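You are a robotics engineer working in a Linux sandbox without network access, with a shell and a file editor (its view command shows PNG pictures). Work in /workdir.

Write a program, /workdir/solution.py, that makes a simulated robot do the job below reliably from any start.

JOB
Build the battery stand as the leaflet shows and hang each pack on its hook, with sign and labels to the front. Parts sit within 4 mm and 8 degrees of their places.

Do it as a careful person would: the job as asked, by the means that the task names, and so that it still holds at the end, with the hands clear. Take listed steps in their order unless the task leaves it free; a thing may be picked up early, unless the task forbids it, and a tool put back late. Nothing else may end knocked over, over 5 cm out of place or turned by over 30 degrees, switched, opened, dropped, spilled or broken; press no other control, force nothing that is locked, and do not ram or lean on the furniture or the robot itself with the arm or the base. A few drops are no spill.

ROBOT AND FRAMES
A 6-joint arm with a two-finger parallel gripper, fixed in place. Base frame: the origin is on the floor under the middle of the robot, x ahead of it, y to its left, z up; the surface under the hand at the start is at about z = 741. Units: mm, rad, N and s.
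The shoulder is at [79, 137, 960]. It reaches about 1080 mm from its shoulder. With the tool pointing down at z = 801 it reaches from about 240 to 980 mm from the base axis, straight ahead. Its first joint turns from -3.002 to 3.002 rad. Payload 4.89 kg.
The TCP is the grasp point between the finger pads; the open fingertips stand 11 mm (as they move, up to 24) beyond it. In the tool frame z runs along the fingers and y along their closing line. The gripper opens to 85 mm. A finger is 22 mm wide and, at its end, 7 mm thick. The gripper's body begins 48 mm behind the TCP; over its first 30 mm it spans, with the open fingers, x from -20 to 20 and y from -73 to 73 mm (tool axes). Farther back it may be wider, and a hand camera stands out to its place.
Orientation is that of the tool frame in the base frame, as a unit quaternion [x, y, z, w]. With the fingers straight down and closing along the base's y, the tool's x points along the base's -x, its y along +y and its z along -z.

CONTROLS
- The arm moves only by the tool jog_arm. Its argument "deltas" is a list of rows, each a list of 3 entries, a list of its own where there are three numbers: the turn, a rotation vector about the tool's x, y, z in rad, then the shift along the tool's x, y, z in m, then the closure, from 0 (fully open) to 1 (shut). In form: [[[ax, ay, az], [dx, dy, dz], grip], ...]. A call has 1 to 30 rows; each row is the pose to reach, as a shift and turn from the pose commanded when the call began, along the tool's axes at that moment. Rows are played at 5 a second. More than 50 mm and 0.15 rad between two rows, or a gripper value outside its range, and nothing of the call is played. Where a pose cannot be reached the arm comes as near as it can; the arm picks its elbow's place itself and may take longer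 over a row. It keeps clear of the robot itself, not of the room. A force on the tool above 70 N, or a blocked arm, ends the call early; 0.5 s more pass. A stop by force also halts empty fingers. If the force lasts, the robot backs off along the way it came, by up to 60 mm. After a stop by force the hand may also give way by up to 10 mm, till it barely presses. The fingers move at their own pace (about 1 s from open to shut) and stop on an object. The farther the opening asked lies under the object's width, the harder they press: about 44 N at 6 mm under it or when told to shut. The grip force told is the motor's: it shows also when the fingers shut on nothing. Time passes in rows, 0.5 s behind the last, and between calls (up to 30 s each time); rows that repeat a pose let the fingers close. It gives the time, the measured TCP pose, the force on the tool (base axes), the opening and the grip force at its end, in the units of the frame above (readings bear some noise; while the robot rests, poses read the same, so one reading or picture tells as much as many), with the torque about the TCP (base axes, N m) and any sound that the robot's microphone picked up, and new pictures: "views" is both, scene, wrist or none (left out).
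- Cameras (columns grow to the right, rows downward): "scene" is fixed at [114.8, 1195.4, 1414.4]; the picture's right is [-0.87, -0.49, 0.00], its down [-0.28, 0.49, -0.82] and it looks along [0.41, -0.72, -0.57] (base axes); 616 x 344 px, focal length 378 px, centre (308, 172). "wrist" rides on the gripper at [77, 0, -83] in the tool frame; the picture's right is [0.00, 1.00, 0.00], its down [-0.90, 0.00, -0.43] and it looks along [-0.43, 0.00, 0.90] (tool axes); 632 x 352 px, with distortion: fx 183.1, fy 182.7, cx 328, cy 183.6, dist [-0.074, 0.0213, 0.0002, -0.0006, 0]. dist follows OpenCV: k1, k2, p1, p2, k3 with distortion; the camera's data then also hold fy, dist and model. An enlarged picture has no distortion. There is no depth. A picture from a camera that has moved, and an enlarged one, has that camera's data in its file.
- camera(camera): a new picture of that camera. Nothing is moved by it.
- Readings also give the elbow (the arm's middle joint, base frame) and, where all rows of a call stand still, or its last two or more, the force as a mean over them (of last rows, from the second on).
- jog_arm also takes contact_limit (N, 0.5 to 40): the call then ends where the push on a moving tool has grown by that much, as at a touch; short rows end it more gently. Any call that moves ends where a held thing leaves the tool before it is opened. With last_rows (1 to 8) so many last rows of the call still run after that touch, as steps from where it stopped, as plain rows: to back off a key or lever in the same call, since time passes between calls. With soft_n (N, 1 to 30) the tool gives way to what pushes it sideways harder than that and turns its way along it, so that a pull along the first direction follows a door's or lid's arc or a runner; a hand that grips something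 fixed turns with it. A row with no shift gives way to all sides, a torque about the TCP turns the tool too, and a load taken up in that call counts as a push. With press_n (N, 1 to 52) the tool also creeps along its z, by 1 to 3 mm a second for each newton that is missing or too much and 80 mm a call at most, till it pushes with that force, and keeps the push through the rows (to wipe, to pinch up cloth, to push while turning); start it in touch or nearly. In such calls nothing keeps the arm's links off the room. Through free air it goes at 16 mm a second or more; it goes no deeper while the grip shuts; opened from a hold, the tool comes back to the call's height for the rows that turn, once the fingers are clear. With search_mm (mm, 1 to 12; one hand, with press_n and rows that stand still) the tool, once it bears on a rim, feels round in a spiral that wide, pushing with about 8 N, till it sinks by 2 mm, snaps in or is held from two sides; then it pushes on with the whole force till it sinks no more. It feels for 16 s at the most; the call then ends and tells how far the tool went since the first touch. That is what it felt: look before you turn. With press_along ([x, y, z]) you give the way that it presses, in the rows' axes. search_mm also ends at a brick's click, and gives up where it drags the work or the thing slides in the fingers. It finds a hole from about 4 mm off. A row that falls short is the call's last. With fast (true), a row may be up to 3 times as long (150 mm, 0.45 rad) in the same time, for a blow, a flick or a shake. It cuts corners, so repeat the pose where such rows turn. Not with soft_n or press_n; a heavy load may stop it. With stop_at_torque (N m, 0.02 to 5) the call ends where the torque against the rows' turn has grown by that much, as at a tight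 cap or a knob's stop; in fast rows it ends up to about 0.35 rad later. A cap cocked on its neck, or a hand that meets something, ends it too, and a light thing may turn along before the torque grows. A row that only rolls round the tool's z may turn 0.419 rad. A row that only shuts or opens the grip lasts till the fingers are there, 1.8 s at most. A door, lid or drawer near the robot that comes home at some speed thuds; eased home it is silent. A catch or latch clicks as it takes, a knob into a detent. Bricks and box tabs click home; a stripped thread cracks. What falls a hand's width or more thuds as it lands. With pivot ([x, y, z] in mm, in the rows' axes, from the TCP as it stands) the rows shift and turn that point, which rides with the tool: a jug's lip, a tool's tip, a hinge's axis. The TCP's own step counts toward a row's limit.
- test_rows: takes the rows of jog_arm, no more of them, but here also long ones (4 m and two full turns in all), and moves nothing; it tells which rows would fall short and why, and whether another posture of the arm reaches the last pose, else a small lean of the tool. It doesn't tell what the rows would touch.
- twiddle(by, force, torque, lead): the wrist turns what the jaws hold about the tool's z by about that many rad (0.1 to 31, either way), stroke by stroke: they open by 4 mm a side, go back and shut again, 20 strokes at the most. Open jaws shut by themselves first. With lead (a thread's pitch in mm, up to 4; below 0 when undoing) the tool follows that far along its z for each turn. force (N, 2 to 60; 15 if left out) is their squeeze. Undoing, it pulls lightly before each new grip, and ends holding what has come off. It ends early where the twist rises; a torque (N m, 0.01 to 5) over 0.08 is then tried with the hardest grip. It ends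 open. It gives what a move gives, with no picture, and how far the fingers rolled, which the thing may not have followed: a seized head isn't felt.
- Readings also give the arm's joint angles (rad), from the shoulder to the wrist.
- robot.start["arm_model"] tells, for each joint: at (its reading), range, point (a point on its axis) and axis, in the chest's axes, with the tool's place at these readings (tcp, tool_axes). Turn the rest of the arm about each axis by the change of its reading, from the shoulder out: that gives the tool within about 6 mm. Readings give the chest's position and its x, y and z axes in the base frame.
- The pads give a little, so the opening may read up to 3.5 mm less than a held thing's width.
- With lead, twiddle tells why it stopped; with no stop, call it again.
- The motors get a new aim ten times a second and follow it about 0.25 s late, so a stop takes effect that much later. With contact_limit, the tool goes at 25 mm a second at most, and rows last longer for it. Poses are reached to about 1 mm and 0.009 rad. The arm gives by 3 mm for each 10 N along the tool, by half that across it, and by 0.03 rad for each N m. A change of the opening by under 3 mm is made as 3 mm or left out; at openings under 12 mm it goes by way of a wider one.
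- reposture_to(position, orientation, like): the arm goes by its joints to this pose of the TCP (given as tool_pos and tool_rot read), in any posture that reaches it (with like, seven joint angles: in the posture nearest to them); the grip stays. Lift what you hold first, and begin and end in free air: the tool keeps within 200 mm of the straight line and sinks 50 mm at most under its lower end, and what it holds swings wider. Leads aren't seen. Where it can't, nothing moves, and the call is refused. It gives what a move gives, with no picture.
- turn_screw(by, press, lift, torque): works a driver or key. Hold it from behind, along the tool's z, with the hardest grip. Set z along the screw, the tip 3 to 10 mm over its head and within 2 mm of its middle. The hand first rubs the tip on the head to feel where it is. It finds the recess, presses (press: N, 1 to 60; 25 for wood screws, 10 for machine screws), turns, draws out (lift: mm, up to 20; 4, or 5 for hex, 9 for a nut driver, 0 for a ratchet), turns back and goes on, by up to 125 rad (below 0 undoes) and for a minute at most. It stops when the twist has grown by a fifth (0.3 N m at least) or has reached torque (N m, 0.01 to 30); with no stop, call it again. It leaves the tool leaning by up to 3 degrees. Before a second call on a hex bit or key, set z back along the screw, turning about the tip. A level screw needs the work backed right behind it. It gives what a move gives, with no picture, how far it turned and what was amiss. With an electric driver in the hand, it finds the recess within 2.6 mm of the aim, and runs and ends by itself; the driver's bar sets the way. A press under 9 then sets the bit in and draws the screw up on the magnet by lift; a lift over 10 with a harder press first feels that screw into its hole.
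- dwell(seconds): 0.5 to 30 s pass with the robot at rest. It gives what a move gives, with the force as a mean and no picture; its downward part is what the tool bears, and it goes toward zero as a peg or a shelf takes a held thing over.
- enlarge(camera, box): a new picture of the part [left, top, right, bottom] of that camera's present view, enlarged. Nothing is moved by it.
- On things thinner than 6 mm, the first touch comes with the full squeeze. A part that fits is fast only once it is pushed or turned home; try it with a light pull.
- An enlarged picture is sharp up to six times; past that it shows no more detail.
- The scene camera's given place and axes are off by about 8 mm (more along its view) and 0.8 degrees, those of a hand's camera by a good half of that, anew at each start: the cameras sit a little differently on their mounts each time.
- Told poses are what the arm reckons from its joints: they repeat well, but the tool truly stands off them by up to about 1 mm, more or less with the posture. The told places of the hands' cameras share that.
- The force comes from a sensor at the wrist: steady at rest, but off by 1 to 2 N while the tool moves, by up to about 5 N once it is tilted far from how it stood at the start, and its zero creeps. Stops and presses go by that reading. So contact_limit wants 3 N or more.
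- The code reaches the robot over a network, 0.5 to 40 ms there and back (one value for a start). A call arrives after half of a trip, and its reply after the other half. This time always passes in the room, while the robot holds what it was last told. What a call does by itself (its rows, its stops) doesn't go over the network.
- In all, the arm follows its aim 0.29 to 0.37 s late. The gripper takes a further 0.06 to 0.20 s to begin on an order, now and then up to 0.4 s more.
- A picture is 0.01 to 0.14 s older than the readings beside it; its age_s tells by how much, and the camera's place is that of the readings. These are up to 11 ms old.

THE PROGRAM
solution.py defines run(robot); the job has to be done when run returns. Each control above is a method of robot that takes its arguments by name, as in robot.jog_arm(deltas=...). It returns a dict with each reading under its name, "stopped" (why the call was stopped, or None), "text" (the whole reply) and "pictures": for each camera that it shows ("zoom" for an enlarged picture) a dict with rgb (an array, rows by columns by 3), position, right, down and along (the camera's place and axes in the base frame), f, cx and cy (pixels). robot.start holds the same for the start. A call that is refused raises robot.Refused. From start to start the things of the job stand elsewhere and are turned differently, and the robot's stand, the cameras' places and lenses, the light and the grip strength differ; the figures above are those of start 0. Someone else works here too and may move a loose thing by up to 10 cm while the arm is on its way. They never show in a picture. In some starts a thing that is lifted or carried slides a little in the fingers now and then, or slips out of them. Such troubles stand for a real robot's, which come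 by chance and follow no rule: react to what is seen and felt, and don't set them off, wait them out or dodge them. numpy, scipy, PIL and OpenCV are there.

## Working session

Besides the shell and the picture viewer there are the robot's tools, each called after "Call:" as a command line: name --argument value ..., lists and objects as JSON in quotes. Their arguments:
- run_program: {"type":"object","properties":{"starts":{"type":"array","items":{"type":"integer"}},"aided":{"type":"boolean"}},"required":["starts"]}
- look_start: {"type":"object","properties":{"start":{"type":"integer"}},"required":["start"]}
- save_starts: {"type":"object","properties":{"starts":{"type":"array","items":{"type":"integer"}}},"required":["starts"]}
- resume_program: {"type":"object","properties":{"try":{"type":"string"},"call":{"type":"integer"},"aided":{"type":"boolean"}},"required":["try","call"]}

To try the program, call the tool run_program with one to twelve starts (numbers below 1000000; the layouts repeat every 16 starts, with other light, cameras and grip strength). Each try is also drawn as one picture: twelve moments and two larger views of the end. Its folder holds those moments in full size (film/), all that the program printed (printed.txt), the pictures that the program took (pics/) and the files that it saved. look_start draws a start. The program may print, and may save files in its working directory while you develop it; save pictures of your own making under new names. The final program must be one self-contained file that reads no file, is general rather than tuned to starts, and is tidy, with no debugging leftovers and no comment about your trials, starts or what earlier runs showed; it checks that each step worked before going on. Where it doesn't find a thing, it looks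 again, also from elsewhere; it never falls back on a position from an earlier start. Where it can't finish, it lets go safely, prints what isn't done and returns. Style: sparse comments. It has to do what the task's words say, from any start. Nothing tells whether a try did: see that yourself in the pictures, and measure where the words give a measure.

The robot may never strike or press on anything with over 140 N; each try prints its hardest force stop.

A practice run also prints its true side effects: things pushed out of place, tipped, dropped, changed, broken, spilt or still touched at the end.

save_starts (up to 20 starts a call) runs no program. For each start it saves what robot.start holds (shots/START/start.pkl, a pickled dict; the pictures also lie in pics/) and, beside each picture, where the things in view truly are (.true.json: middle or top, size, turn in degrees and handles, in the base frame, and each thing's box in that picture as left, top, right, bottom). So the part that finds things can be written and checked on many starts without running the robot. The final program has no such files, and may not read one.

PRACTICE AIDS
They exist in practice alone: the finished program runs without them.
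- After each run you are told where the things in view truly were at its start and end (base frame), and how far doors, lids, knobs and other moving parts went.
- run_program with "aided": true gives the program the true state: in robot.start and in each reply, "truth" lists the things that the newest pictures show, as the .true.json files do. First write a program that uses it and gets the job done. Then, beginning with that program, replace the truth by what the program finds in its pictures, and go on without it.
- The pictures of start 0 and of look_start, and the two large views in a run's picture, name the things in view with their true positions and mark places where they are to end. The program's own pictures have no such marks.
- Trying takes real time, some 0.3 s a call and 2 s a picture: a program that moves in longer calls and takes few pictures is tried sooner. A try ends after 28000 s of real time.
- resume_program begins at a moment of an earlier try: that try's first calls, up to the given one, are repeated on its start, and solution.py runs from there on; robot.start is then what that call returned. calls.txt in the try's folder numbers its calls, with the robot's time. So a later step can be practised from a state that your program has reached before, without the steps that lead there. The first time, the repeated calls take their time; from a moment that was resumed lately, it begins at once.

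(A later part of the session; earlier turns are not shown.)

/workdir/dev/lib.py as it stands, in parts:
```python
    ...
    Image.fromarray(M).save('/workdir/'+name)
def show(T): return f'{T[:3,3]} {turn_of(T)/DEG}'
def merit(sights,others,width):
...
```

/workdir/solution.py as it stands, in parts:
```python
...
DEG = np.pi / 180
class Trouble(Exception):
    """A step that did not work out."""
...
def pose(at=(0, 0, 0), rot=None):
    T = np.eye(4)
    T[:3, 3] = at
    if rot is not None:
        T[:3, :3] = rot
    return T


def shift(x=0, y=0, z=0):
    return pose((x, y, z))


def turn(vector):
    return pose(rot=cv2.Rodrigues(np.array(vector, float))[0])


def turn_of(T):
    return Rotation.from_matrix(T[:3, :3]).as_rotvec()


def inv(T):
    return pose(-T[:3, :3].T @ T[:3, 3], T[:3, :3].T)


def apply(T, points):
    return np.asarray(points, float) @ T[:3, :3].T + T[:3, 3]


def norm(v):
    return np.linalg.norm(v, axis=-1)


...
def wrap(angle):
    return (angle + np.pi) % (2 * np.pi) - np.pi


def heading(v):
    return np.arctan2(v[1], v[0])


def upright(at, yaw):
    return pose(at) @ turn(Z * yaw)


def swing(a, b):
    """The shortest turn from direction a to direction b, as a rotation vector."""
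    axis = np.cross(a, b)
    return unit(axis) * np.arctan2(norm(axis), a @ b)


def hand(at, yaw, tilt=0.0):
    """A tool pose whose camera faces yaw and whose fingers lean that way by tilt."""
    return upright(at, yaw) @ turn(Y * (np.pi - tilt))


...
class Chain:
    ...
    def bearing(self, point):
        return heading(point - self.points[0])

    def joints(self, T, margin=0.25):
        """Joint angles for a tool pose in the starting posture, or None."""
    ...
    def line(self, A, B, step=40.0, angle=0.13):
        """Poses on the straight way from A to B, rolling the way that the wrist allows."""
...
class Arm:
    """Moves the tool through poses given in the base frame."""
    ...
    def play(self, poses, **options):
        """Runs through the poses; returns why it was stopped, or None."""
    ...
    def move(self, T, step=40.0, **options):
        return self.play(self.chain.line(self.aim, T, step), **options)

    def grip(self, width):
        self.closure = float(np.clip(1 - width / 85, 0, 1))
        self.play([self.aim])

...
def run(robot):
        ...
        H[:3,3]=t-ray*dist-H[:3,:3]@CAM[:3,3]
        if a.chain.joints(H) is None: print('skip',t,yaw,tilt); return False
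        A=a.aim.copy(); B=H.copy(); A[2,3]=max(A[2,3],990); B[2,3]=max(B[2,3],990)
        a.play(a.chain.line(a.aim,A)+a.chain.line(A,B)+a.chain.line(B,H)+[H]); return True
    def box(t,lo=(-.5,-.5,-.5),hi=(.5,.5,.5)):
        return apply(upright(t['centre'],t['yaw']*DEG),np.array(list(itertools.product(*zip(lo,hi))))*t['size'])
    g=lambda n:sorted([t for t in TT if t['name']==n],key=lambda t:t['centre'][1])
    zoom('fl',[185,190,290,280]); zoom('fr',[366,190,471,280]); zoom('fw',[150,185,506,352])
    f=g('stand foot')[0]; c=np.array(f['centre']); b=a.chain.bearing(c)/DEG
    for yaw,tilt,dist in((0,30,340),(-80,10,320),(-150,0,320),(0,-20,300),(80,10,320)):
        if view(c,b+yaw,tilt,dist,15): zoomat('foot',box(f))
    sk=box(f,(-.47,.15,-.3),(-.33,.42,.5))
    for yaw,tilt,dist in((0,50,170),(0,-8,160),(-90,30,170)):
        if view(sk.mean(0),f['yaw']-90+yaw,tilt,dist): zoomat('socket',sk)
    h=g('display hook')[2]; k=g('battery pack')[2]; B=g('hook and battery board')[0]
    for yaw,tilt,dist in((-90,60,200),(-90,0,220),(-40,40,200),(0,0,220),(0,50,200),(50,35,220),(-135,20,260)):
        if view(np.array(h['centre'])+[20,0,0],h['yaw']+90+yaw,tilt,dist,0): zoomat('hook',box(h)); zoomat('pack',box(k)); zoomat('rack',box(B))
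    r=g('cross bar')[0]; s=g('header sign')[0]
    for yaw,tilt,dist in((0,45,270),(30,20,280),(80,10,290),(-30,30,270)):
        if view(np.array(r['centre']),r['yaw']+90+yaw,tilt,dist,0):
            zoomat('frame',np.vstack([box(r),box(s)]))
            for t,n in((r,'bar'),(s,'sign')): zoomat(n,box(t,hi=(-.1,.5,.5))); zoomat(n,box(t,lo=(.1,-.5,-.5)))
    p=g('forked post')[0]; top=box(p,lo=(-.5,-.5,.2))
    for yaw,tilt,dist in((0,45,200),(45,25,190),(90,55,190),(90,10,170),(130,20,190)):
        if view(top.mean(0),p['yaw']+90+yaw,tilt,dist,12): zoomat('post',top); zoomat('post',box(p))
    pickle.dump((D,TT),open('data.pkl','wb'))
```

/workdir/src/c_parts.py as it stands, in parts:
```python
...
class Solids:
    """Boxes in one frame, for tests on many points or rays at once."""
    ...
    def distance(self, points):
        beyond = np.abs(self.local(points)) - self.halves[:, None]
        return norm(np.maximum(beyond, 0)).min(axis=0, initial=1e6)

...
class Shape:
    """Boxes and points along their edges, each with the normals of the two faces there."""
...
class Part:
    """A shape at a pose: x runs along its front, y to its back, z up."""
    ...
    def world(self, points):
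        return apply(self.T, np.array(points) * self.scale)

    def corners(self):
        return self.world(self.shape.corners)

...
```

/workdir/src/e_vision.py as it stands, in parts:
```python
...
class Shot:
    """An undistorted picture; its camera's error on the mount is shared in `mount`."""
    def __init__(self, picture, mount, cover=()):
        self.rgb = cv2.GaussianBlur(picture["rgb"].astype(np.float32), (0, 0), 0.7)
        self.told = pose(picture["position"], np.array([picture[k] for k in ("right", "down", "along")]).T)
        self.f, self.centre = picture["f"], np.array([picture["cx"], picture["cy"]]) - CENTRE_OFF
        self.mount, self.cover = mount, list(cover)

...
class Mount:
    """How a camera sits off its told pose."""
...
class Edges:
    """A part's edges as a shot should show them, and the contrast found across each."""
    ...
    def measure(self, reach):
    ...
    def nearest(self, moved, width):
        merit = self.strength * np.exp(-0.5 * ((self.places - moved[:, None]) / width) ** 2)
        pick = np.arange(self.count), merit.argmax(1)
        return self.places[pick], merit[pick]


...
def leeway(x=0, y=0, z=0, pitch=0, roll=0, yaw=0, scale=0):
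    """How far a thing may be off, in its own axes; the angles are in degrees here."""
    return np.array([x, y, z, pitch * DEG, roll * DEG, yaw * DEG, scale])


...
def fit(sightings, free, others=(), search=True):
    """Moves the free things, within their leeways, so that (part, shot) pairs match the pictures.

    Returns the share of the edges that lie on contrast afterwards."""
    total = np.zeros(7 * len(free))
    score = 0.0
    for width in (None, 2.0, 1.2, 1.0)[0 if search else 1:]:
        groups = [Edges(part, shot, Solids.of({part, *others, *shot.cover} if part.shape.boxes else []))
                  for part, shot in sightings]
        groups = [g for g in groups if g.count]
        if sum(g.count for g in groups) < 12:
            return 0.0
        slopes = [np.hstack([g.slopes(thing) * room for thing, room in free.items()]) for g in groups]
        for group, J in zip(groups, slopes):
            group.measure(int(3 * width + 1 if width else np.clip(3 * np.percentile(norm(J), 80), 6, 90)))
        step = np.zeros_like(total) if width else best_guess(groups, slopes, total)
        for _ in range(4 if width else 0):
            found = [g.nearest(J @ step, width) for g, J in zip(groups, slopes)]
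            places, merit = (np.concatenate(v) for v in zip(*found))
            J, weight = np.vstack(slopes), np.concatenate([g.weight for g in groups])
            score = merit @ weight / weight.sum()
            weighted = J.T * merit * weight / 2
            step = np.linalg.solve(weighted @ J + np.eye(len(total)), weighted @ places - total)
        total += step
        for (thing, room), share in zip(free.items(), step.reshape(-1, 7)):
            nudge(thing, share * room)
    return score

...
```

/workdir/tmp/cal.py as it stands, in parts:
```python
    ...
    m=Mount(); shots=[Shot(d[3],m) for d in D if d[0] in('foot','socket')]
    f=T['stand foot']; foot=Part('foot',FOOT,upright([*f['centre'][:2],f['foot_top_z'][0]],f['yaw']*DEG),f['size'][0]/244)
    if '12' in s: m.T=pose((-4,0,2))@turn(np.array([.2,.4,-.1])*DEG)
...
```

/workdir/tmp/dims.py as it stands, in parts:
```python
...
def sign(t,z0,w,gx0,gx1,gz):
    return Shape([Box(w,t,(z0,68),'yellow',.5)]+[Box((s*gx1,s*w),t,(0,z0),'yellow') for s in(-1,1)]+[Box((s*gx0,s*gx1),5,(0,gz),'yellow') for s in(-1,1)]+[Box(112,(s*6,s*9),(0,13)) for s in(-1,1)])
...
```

View /workdir/tmp/a.png

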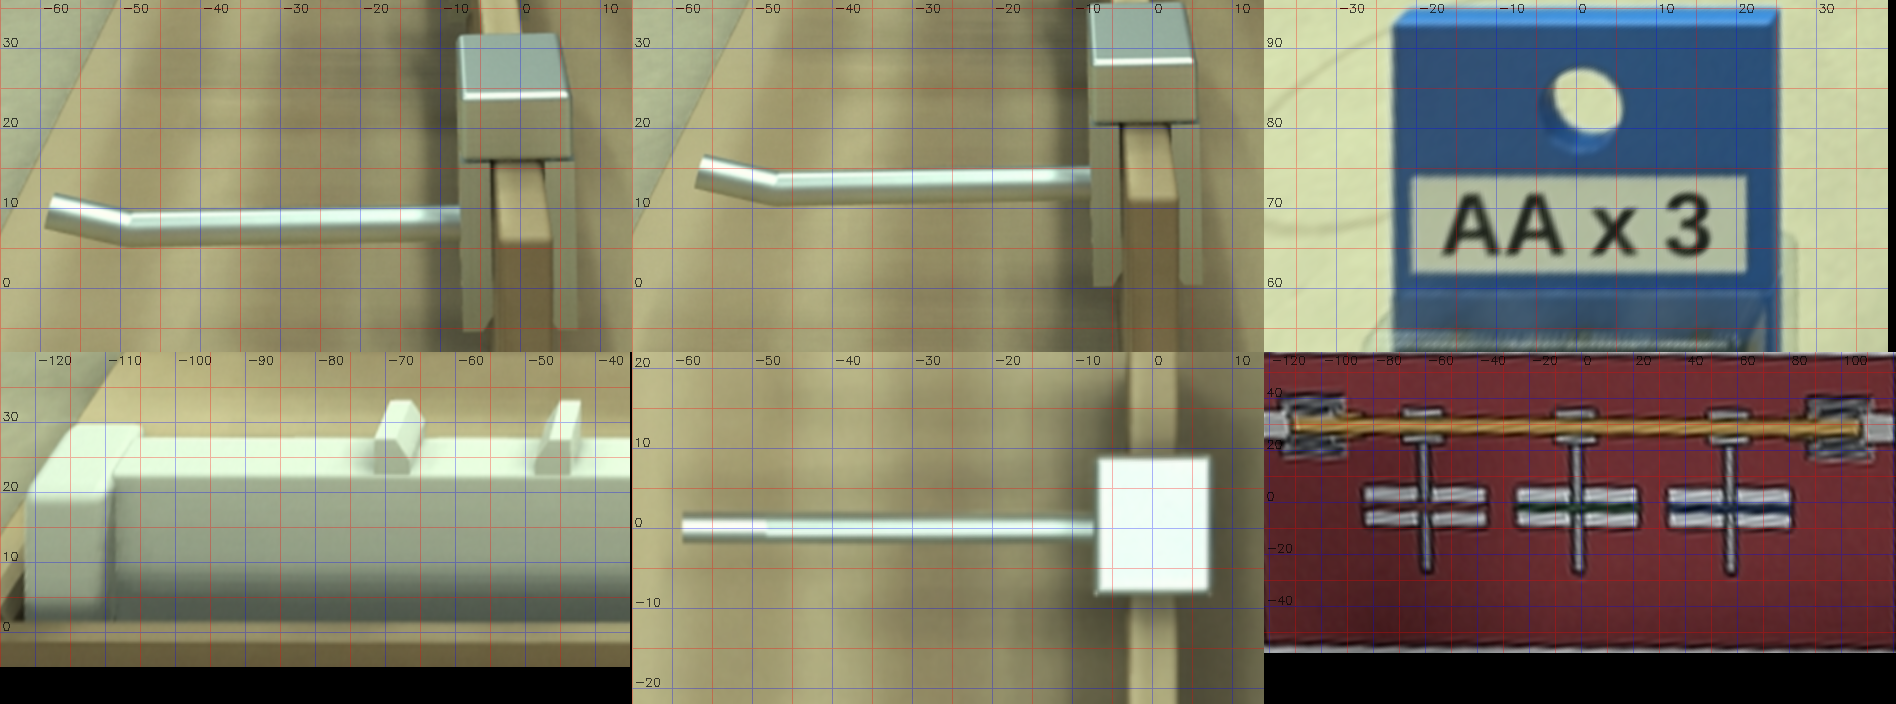

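```bash
cd /workdir; cat > src/d_kit.py <<'E'

SIDES = (-1, 1)
PEG = [(0, -66, 12.2), (0, -48.5, 8), (0, -32.5, 8)]
HOLE = np.array([0, 0, 82])


def pocket(x, y, inner, top):
    a, b = inner
    return ([Box(a + 3, (s * b, s * (b + 3)), (8, top), frame=shift(x, y)) for s in SIDES]
            + [Box((s * a, s * (a + 3)), b, (8, top), frame=shift(x, y)) for s in SIDES])


def pack_shape(paint):
    ring = [np.array([np.cos(a), 0, np.sin(a)]) for a in np.arange(11) * np.pi / 5]
    return Shape([Box(24, 1.5, (0, 92), paint, 0.4)],
                 [(HOLE + 5.1 * a, HOLE + 5.1 * b, -a, paint) for a, b in zip(ring, ring[1:])][:0])


FOOT = Shape([Box(122, 58, (0, 12), "red", 1.3)]
             + [Box(12.3, 12.3, (12, 50), "black", frame=shift(100 * s, 30)) for s in SIDES])
POST = Shape([Box(8, 8, (0, 137), "black")] + [Box(8, (3.4 * s, 8 * s), (137, 175), "black") for s in SIDES])
BAR = Shape([Box(109.2, 3, (0, 22), "white", 0.5)]
            + [Box((109.2 * s, 121 * s), 5.7, (0, 22), "white", 1.0) for s in SIDES]
            + [Box(1.6, 3, (22, 27), "white", frame=shift(x + 12.5 * s)) for x in (-58, 0, 58) for s in SIDES])
HOOK = Shape([Box(8, 6.5, (20, 28), "steel", 0.6),
              Box(2, (-4, -50), (6, 10), "steel", 2),
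              Box(2, (2, -11), 2, "steel", 2, pose(PEG[1]) @ turn(-X * 13.5 * DEG))]
             + [Box(8, (3.5 * s, 6.5 * s), (0, 20), "steel") for s in SIDES])
SIGN = Shape([Box(108, 3, (20, 68), "yellow", 0.5)]
             + [Box((91.2 * s, 108 * s), 3, (0, 20), "yellow") for s in SIDES]
             + [Box((80 * s, 91.2 * s), 5, (0, 20), "yellow") for s in SIDES])
PACKS = {paint: pack_shape(paint) for paint in ("blue", "orange", "green")}
FRAME_BOARD = Shape([Box(135, 85, (0, 8), "wood", 0.8)] + pocket(0, 0, (108.6, 5.6), 21)
                    + pocket(0, -62, (121.6, 6.4), 14)
                    + pocket(-50, 60, (8.6, 8.6), 36) + pocket(50, 60, (8.6, 8.6), 36))
HOOK_BOARD = Shape([Box(120, 90, (0, 8), "wood", 0.8), Box(102, (-18, -12), (8, 42), "wood", 0.5)]
                   + [box for x in (-78, 0, 78) for box in pocket(x, 55, (24.6, 8.6), 26)])
LEAFLET = Shape([Box(270, (0, 30), (0, 335), frame=shift(0, 108) @ turn(-X * 36 * DEG))])
TABLE = Shape([Box(2000, 2000, (-50, 0))])

CAMERA = pose((77, 0.5, -83.2), np.array([[0, 1, 0], [-0.9027, 0, -0.4303], [-0.4303, 0, 0.9027]]).T)
OPEN_FINGERS = Shape([], [line for s in SIDES for line in (
    ((-11, 42.5 * s, -24), (-11, 42.5 * s, 4), -s * Y, "black"),
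    ((-5, 42.7 * s, 11), (5, 42.7 * s, 11), -s * Y, "black"),
    ((11, 48.95 * s, -1), (11, 48.95 * s, 5), s * Y, "black"),
    ((10, 43.5 * s, 8.35), (10, 48.5 * s, 8.35), Z, "black"),
    ((16, 9 * s, -51.75), (16, 15 * s, -51.75), Z, "black"))])


def fingertip(width):
    return np.sqrt(57.15 ** 2 - (width / 2 - 5) ** 2) - 32.7


class Gripper:
    """The hand's bulk at some opening, as boxes and as points on its skin."""

    def __init__(self, width):
        y, z = width / 2, fingertip(width)
        self.boxes = [Box(20, 20, (-52, -62)), Box(38, 43, (-60, -150)), Box(45, 45, (-150, -260)),
                      Box(24, 23, (-30, -1), frame=CAMERA), Box((30, 90), 15, (-105, -150))]
        for s in SIDES:
            self.boxes += [Box(11, (s * y, s * (y + 6.5)), (z, z - 38)),
                           Box(8, (s * (y + 6), s * (y + 13)), (z - 10, z - 40)),
                           Box(20, (s * (y + 1), s * (y + 16)), (z - 37, -62)),
                           Box(14, (s * (y + 10), s * (y + 31)), (z - 45, z - 68)),
                           Box(14, (s * 20, s * max(y + 31, 64)), (z - 68, -90))]
        self.skin = skin(self.boxes)


def skin(boxes):
    points = []
    for box in boxes:
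        grid = np.array(list(itertools.product(
            *(np.linspace(-1, 1, 2 + int(np.sqrt(h) / 1.6 + h / 25)) for h in box.half))))
        points.append(apply(box.frame, grid[np.abs(grid).max(1) == 1] * box.half))
    return np.vstack(points)

E
sed -i 's/ - CENTRE_OFF/ - 0.5/; /^CENTRE_OFF/d' src/e_vision.py
cat > dev/proto.py <<'E'

import functools, pickle
gripper=functools.cache(Gripper)
np.set_printoptions(precision=1,suppress=True,linewidth=170)
GRIPS={'post':(16,lambda s:(0,0,155),(0,90,180,270)),'bar':(6,lambda s:(-15*s,0,19),(0,180)),'sign':(6,lambda s:(-20*s,0,56),(0,180)),
       'hook':(13,lambda s:(0,0,23.5),(0,180)),'pack':(3,lambda s:(18*s,0,84),(0,180))}
NAMES={'post':'forked post','bar':'cross bar','sign':'header sign','hook':'display hook','pack':'battery pack','foot':'stand foot'}
def show(T): return f'{T[:3,3]} {turn_of(T)/DEG}'
class Job:
    def __init__(s,robot):
        s.robot=robot; s.arm=Arm(robot); s.chain=s.arm.chain; s.mount=Mount(); s.parts=[]; s.held=None; s.truth=robot.start['truth']; s.n=0
    def zoom(s,box):
        o=s.robot.enlarge(camera='wrist',box=[float(b) for b in box]); s.truth=o['truth']
        return Shot(o['pictures']['zoom'],s.mount,[Part('hand',gripper(round(s.arm.width)),s.arm.tool)])
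    def look(s,pts,pad=8):
        q=apply(inv(s.arm.tool@CAMERA@s.mount.T),pts); n=np.clip(q[:,:2]/np.maximum(q[:,2:],5),-2,2); r2=(n**2).sum(1)[:,None]
        uv=n*(1-.074*r2+.0213*r2*r2)*183+[328,183.6]
        lo=np.clip(uv.min(0)-pad,0,[632,352]); hi=np.clip(uv.max(0)+pad,0,[632,352]); half=np.maximum((hi-lo)/2,[53,30]); c=np.clip((lo+hi)/2,half,[632,352]-half)
        return s.zoom([*(c-half),*(c+half)])
    def fit(s,tag,sights,free,search=True):
        T0={p:p.T.copy() for p in free}
        sc=fit(sights,free,s.parts,search)
        print(f'{s.n} fit {tag} {sc:.2f}',*[show(inv(T0[p])@p.T)+s.err(p) for p in free])
        ims=[]
        for shot in list(dict.fromkeys(x for _,x in sights))[-2:]:
            im=shot.rgb.clip(0,255).astype(np.uint8)
            for part,x in sights:
                if x is shot:
                    e=Edges(part,shot,Solids.of({part,*s.parts,*shot.cover} if part.shape.boxes else []))
                    if not e.count: continue
                    e.measure(4); pl,m=e.nearest(np.zeros(e.count),1.)
                    for p,w in zip(e.pixels,m): cv2.circle(im,tuple(np.rint(p*16).astype(int)),12,(0,255,0) if w>.4 else (255,0,255),-1,cv2.LINE_AA,4)
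            cv2.putText(im,f'{s.n} {tag} {sc:.2f}',(5,20),0,.6,(0,255,255),2)
            cv2.imwrite(f'fit{s.n:03d}_{len(ims)}.jpg',im[:,:,::-1]); ims.append(im)
        s.n+=1
        return sc
    def err(s,p):
        if not isinstance(p,Part) or p.name not in NAMES: return ''
        c=p.world((p.shape.corners.min(0)+p.shape.corners.max(0))/2)
        ts=[t for t in s.truth if t['name']==NAMES[p.name]]
        if not ts: return ' notruth'
        t=min(ts,key=lambda t:norm(c-t['centre']))
        return f' ERR {c-t["centre"]} yaw {wrap(heading(p.T[:3,0])-t["yaw"]*DEG)/DEG:.1f} tilt {np.arccos(min(1,p.T[2,2]))/DEG:.1f}/{t["tilt"]}'
    def clearance(s,poses,width=None,skip=()):
        pts=gripper(round(s.arm.width if width is None else width)).skin
        if s.held: pts=np.vstack([pts,apply(s.hold,skin(s.held.shape.boxes)*s.held.scale)])
        sol=Solids.of([p for p in s.parts if p is not s.held and p not in skip]); out=[]
        for T in poses:
            near=norm(sol.frames[:,:3,3]-T[:3,3])-norm(sol.halves)<200
            out.append(Solids(sol.frames[near],sol.halves[near]).distance(apply(T,pts)).min())
        return np.array(out)
    def route(s,B):
        A=s.arm.aim; ends=s.clearance([A,B])
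        def raised(T,z):
            T=shift(z=z-T[2,3])@T; b=s.chain.bearing(T[:3,3])
            for _ in range(12):
                if s.chain.joints(T,.2) is not None: break
                T=shift(-20*np.cos(b),-20*np.sin(b))@T
            return T
        for up in(None,0,30,60,100,140,190,240,300):
            z=max(A[2,3],B[2,3])+(up or 0)
            via=[A,B] if up is None else [A,raised(A,z),raised(B,z),B]
            fine=[T for a,b in zip(via,via[1:]) for T in s.chain.line(a,b,20,.2)]
            P=np.array(fine)[:,:3,3]
            need=np.minimum(18,np.minimum(ends[0]-1.5+.3*np.maximum(0,norm(P-A[:3,3])-45),ends[1]-1.5+.3*np.maximum(0,norm(P-B[:3,3])-45)))
            if (s.clearance(fine)>=need).all() and all(s.chain.joints(T,.1) is not None for T in fine[::2]):
                return [T for a,b in zip(via,via[1:]) for T in s.chain.line(a,b)+[b]]
        raise Trouble('no way')
    def go(s,B):
        st=s.arm.play(s.route(B)+[B]); s.sync()
        if st: print('STOP',s.arm.reply['text']); raise Trouble(st)
    def sync(s):
        if s.held: s.held.T=s.arm.tool@s.hold
        extra={k:v for k,v in s.arm.reply.items() if k not in s.robot.start and k not in('truth',"joints allow a turn about the tool's z of")}
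        if extra: print('EXTRA',extra)
    def view(s,t,options):
        for yaw,tilt,dist in options:
            H=hand((0,0,0),yaw,tilt*DEG); H[:3,3]=t-H[:3,:3]@(CAMERA[:3,3]+dist*np.array([-.17,0,.985]))
            if s.chain.joints(H) is not None and s.clearance([H])[0]>20:
                s.go(H); return True
        print('no view'); return False
    def grasp(s,part,goal,lift):
        w,pt,yaws=GRIPS[part.name]; w*=part.scale; best=[]
        for tilt in(0,15,-15,25,35,45):
            for yaw in yaws:
                G=hand(np.array(pt(np.cos(yaw*DEG)))*part.scale,yaw*DEG,tilt*DEG)@shift(z=10-fingertip(w))
                Ts=[part.T@G,shift(z=lift)@part.T@G,goal@G,shift(z=60)@goal@G]
                qs=[s.chain.joints(T) for T in Ts]
                if any(q is None for q in qs): continue
                c=s.clearance(Ts[::2],w+12,[part]).min()
                if c>1: best.append((abs(qs[0][5])+abs(qs[2][5])+abs(qs[0][5]-qs[2][5])-min(c,4),yaw,tilt,c,G))
            if best: b=min(best,key=lambda b:b[0]); print('grasp',part.name,b[1:4]); return b[4]
        raise Trouble('no grasp')
    def settle(s,T,point):
        for i in range(4):
            e=apply(T,point)-apply(s.arm.tool,point); w=turn_of(T@inv(s.arm.tool))
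            if abs(e).max()<.55 and abs(w).max()<.007: break
            A=s.arm.aim.copy()
            if abs(w).max()>=.007: A[:3,:3]=turn(w*.7)[:3,:3]@A[:3,:3]; e=(T-s.arm.tool)[:3,3]
            s.arm.play([pose(e*.9*(abs(e)>.45))@A]*2)
        s.sync(); print('  settle',i,apply(T,point)-apply(s.arm.tool,point),turn_of(T@inv(s.arm.tool))/DEG)
    def slide(s,steps,**kw):
        st=s.arm.play([pose(d)@s.arm.aim for d in steps],**kw); s.sync(); return st
    def inhand(s,tag,shot=None):
        p=s.held; shot=shot or s.look(p.corners()); across=abs(s.hold[1,0])>.5
        sc=s.fit(tag,[(p,shot)],{p:leeway(.3,1,1,1,.1,.1) if across else leeway(1,.3,1,.1,1,.1)}); print('   w',s.arm.width,s.arm.force,s.arm.reply['gripper_force'],s.arm.reply['clock'])
        s.hold=inv(s.arm.tool)@p.T
    def pick(s,part,goal,lift):
        G=s.grasp(part,goal,lift); w=GRIPS[part.name][0]*part.scale
        P=part.T@G; yaw=heading(-P[:3,0]); c=P[:3,3]; shots=[]
        s.arm.closure=0
        if s.view(c,[(yaw+d*DEG,t,r) for r in(220,280) for t in(20,35) for d in sorted((90,-90),key=lambda d:abs(wrap(yaw+d*DEG-s.chain.bearing(c))))+[50,-50]]): shots.append(s.look(part.corners()))
        s.fit('side',[(part,x) for x in shots],{part:leeway(2,2,.5,0,0,1.5)})
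        s.go(part.T@G@shift(z=-50)); shots.append(s.look(part.corners()))
        sc=s.fit('pre',[(part,x) for x in shots],{part:leeway(1,1,.7,.7,.3,1)})
        s.arm.grip(w+16); s.arm.move(part.T@G@shift(z=-28)); s.settle(part.T@G@shift(z=-28),[0,0,15])
        st=s.arm.move(s.arm.aim@shift(z=28),5,contact_limit=8)
        if st: raise Trouble(st)
        s.settle(part.T@G,[0,0,15])
        s.arm.grip(0); s.arm.play([s.arm.aim]*2)
        H=inv(s.arm.tool)@part.T; k=0 if abs(H[1,0])>.5 else 1
        H=shift(z=12)@turn(swing(H[:3,k],Y*np.sign(H[1,k])))@shift(z=-12)@H; H[1,3]=0
        s.held,s.hold=part,H; s.sync(); print('  gripped',s.arm.width,s.arm.force,s.arm.reply['gripper_force'])
        if s.arm.width<max(w-3.5,.8): raise Trouble('empty')
        s.slide([Z*z for z in np.r_[np.arange(5,lift,8),lift,lift,lift]]); s.inhand('lifted')
    def lower(s,goal,depth,point):
        T=shift(z=depth+3)@goal@inv(s.hold); s.arm.play(s.chain.line(s.arm.aim,T,10)+[T]); s.settle(T,apply(s.hold,point))
        zs=np.r_[np.arange(1.5,8,1.5),np.arange(10,depth-1,3),np.arange(max(depth,9),depth+6.1,1)]
        st=s.slide([-Z*z for z in zs],contact_limit=5)
        print('  lowered',st,show(inv(goal)@s.held.T),s.arm.force,s.arm.reply['moment'])
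        return (inv(goal)@s.held.T)[2,3]<2.5
    def release(s,goal):
        p=s.held; s.arm.grip(s.arm.width+12); s.held=None; p.T=goal.copy()
        s.arm.play([s.arm.aim@shift(z=-z) for z in(0,5,15,30,45,45,45)]); s.arm.grip(85)
        s.fit('placed',[(p,s.look(p.corners()))],{p:leeway(1,1,1,2,2,2)})
def run(robot):
    s=Job(robot); a=s.arm
    fing=Part('f',OPEN_FINGERS,a.tool); fs=[(fing,s.zoom(b)) for b in([150,185,506,352],[185,190,290,280],[366,190,471,280])]
    s.fit('fingers',fs[:1],{s.mount:leeway(4,4,4,.5,.5,.5)}); s.fit('fingers',fs,{s.mount:leeway(1,1,1,.3,.3,.3)})
    TT=robot.start['truth']; g=lambda n:[t for t in TT if t['name']==n]
    k=g('stand foot')[0]['size'][0]/244; z0=g('stand foot')[0]['foot_top_z'][0]
    mk=lambda n,sh,t,off=(0,0,0):Part(n,sh,upright([*t['centre'][:2],t['foot_top_z'][0]],t['yaw']*DEG)@pose(np.array(off)*k),k)
    foot=mk('foot',FOOT,g('stand foot')[0]); sign=mk('sign',SIGN,g('header sign')[0]); bar=mk('bar',BAR,g('cross bar')[0])
    key=lambda t:np.array(t['centre'])@sign.T[:3,0]
    posts=[mk('post',POST,t) for t in sorted(g('forked post'),key=key)][::-1]; hooks=[mk('hook',HOOK,t,(0,26.3,1)) for t in sorted(g('display hook'),key=key)]
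    packs=[mk('pack',PACKS[c],t) for c,t in zip(PACKS,sorted(g('battery pack'),key=key))]
    s.parts=[foot,sign,bar,*posts,*hooks,*packs,Part('b',FRAME_BOARD,sign.at(z=-8),k),Part('l',LEAFLET,sign.at(z=-8)),Part('b',HOOK_BOARD,packs[1].at(0,-55,-8),k),Part('t',TABLE,shift(z=z0-1))]
    c=foot.T[:3,3]; b=s.chain.bearing(c); shots=[]
    for yaw,tilt,dist in((0,30,320),(-90,5,300),(80,5,300)):
        if s.view(c,[(b+yaw*DEG,tilt,dist+d) for d in(0,50,100)]): shots.append(s.look(foot.corners()))
    ff=[(foot,x) for x in shots]
    s.fit('foot',ff,{foot:leeway(2,2,2,0,0,1,.005),s.mount:leeway(.5,.5,.3,.3,.3,.1)})
    s.fit('joint',fs*3+ff,{foot:leeway(1,1,1,0,0,.5,.005),s.mount:leeway(.7,.7,.5,.3,.3,.1)})
    for p in s.parts[:-3]: p.scale=foot.scale
    def target(p,t,yaws,lee):
        shots=[]
        for y in yaws:
            if s.view(t,[(y+d,20,r) for r in(220,280,340) for d in (sorted((0,np.pi),key=lambda d:abs(wrap(y+d-b))))]): shots.append(s.look(p.corners()))
        s.fit('target',[(p,x) for x in shots],{p:lee})
    def put(part,goal,lift,depth,ref,near,lee,point=(0,0,0)):
        print('=====',part.name)
        s.pick(part,goal(),lift)
        s.go(shift(z=depth+20)@goal()@inv(s.hold)); s.inhand('hover')
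        x=s.look(near()); s.fit('ref',[(r,x) for r in ref],{r:lee for r in ref})
        if not s.lower(goal(),depth*foot.scale,point): s.inhand('jam'); raise Trouble('jam')
        s.release(goal())
    cube=lambda T,h:apply(T,np.array(list(itertools.product((-1,1),repeat=3)))*h)
    yaw=heading(foot.T[:3,0])
    try:
        for p,x in zip(posts,sorted((-100,100),key=lambda x:-norm(foot.at(x,30)[:3,3]-sign.T[:3,3]))):
            flip=turn(Z*np.pi*(p.T[:3,0]@foot.T[:3,0]<0))
            put(p,lambda:foot.at(x,30,12)@flip,50,38,[foot],lambda:cube(foot.at(x,30,30),35),leeway(1,1,.3,0,0,.3))
        for p in posts: target(p,p.at(z=160)[:3,3],[yaw+np.pi/2],leeway(.3,.3,.3,.5,.5,.5))
        def span(z,flip=0):
            u,v=sorted((p.at(z=170)[:3,3] for p in posts),key=lambda u:u@foot.T[:3,0]); return upright((u+v)/2+Z*(z-170)*foot.scale,heading(v-u)+flip*np.pi)
        nearpost=lambda:min(posts,key=lambda p:norm((a.tool@CAMERA-p.T)[:2,3]))
        flip=bar.T[:3,0]@foot.T[:3,0]<0
        put(bar,lambda:span(137,flip),30,38,posts,lambda:cube(nearpost().at(z=160),20),leeway(.3,.3,.3,.2,.2,.2))
        target(bar,bar.T[:3,3],[yaw+np.pi/2],leeway(1,1,.5,.3,.1,.3))
        for p,x in zip(hooks,(-58,0,58)):
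            put(p,lambda:bar.at(-x if flip else x,0,2)@turn(Z*np.pi*flip),35,20,[bar],lambda:cube(bar.at(-x if flip else x,0,15),(45,15,15)),leeway(.5,.7,.3,0,0,.2))
        for p,h in zip(packs,(hooks[2],hooks[0],hooks[1])):
            print('===== pack')
            target(h,h.T[:3,3],[yaw+np.pi/2,yaw],leeway(1,1,.5,1,.3,1.5))
            at=lambda q:upright(h.world(q),heading(h.T[:3,0]))@pose(-HOLE*p.scale)
            s.pick(p,at(PEG[2]),35)
            s.go(at((0,-85,12))@inv(s.hold)); s.inhand('hover')
            s.fit('ref',[(h,s.look(h.corners()))],{h:leeway(.5,.5,.3,.3,.1,.5)})
            for q in PEG:
                T=at(q)@inv(s.hold); st=a.move(pose((T-a.tool)[:3,3])@a.aim if q!=PEG[0] else T,3,contact_limit=4); s.settle(T,apply(s.hold,HOLE*p.scale)); print(st,a.force)
            s.fit('threaded',[(h,s.look(h.corners()))],{h:leeway(.5,.5,.3,.3,.1,.5)})
            s.slide([-Z*z for z in(1,2,2.7,2.7)]); s.release(shift(z=-3)@at(PEG[2]))
        put(sign,lambda:span(159),30,16,posts,lambda:cube(nearpost().at(z=160),20),leeway(.3,.3,.3,.2,.2,.2))
    except Trouble as e: print('TROUBLE',e)
    print('\n'*3000)
E
cat src/*.py dev/proto.py > solution.py
```

```text
(no output)
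```

Call:
run_program --starts '[12,0]' --aided true

```text
start 12: the program ran to its end; ended at 460 s after 306 calls; force stops 0; side effects: none; picture: runs/009_start12/film.png
truly, at the start (base frame, mm): stand foot middle [542.0, 322.0, 761.0], turned 83.0 degrees; forked post middle [654.0, 649.0, 832.0], turned -91.0 degrees; forked post middle [653.0, 549.0, 832.0], turned -91.0 degrees; cross bar middle [532.0, 601.0, 758.0], turned -91.0 degrees; header sign middle [594.0, 600.0, 778.0], turned -91.0 degrees; display hook middle [546.0, 89.0, 772.0], turned -86.0 degrees; battery pack middle [647.0, 17.0, 790.0], turned -86.0 degrees; display hook middle [551.0, 11.0, 772.0], turned -86.0 degrees; battery pack middle [652.0, -61.0, 790.0], turned -86.0 degrees; display hook middle [556.0, -67.0, 772.0], turned -86.0 degrees; battery pack middle [642.0, 95.0, 790.0], turned -86.0 degrees; hook and battery board middle [592.0, 14.0, 757.0], turned -86.0 degrees
truly, at the end (base frame, mm): stand foot middle [542.0, 322.0, 761.0], turned 83.0 degrees; forked post middle [525.0, 425.0, 836.0], turned -97.0 degrees; forked post middle [501.0, 227.0, 836.0], turned -97.0 degrees; cross bar middle [514.0, 325.0, 899.0], turned -97.0 degrees; header sign middle [515.0, 326.0, 941.0], turned 83.0 degrees; display hook middle [533.0, 263.0, 900.0], turned 83.0 degrees; battery pack middle [537.0, 263.0, 855.0], turned 83.0 degrees; display hook middle [540.0, 321.0, 900.0], turned 83.0 degrees; battery pack middle [545.0, 320.0, 855.0], turned 83.0 degrees; display hook middle [547.0, 378.0, 900.0], turned 83.0 degrees; battery pack middle [551.0, 378.0, 855.0], turned 83.0 degrees; frame parts board middle [594.0, 600.0, 754.0], turned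 -91.0 degrees; hook and battery board middle [592.0, 14.0, 757.0], turned -86.0 degrees

start 0: the program ran to its end; ended at 190 s after 120 calls; force stops 0; side effects: none; picture: runs/009_start0/film.png
truly, at the start (base frame, mm): stand foot middle [438.0, 508.0, 764.0], turned 0.0 degrees; forked post middle [547.0, 773.0, 831.0], turned -91.0 degrees; forked post middle [545.0, 679.0, 831.0], turned -91.0 degrees; cross bar middle [431.0, 728.0, 761.0], turned -91.0 degrees; header sign middle [489.0, 727.0, 780.0], turned -91.0 degrees; display hook middle [485.0, 250.0, 774.0], turned -86.0 degrees; battery pack middle [581.0, 183.0, 792.0], turned -86.0 degrees; display hook middle [491.0, 177.0, 774.0], turned -86.0 degrees; battery pack middle [587.0, 110.0, 792.0], turned -86.0 degrees; display hook middle [496.0, 103.0, 774.0], turned -86.0 degrees; battery pack middle [576.0, 257.0, 792.0], turned -86.0 degrees; hook and battery board middle [529.0, 180.0, 760.0], turned -86.0 degrees
truly, at the end (base frame, mm): stand foot middle [438.0, 508.0, 764.0], turned 0.0 degrees; forked post middle [533.0, 536.0, 834.0], turned 180.0 degrees; forked post middle [344.0, 537.0, 834.0], turned 180.0 degrees; cross bar middle [438.0, 537.0, 894.0], turned 180.0 degrees; header sign middle [489.0, 727.0, 780.0], turned -91.0 degrees; display hook middle [383.0, 512.0, 896.0], turned 0.0 degrees; battery pack middle [582.0, 184.0, 792.0], turned -86.0 degrees; display hook middle [448.0, 444.0, 753.0], turned -135.0 degrees; battery pack middle [587.0, 110.0, 792.0], turned -86.0 degrees; display hook middle [497.0, 103.0, 774.0], turned -86.0 degrees; battery pack middle [576.0, 257.0, 792.0], turned -86.0 degrees; hook and battery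 board middle [530.0, 180.0, 760.0], turned -86.0 degrees; frame parts board middle [489.0, 727.0, 758.0], turned -91.0 degrees; stand leaflet middle [695.0, 746.0, 873.0], turned -86.0 degrees
```

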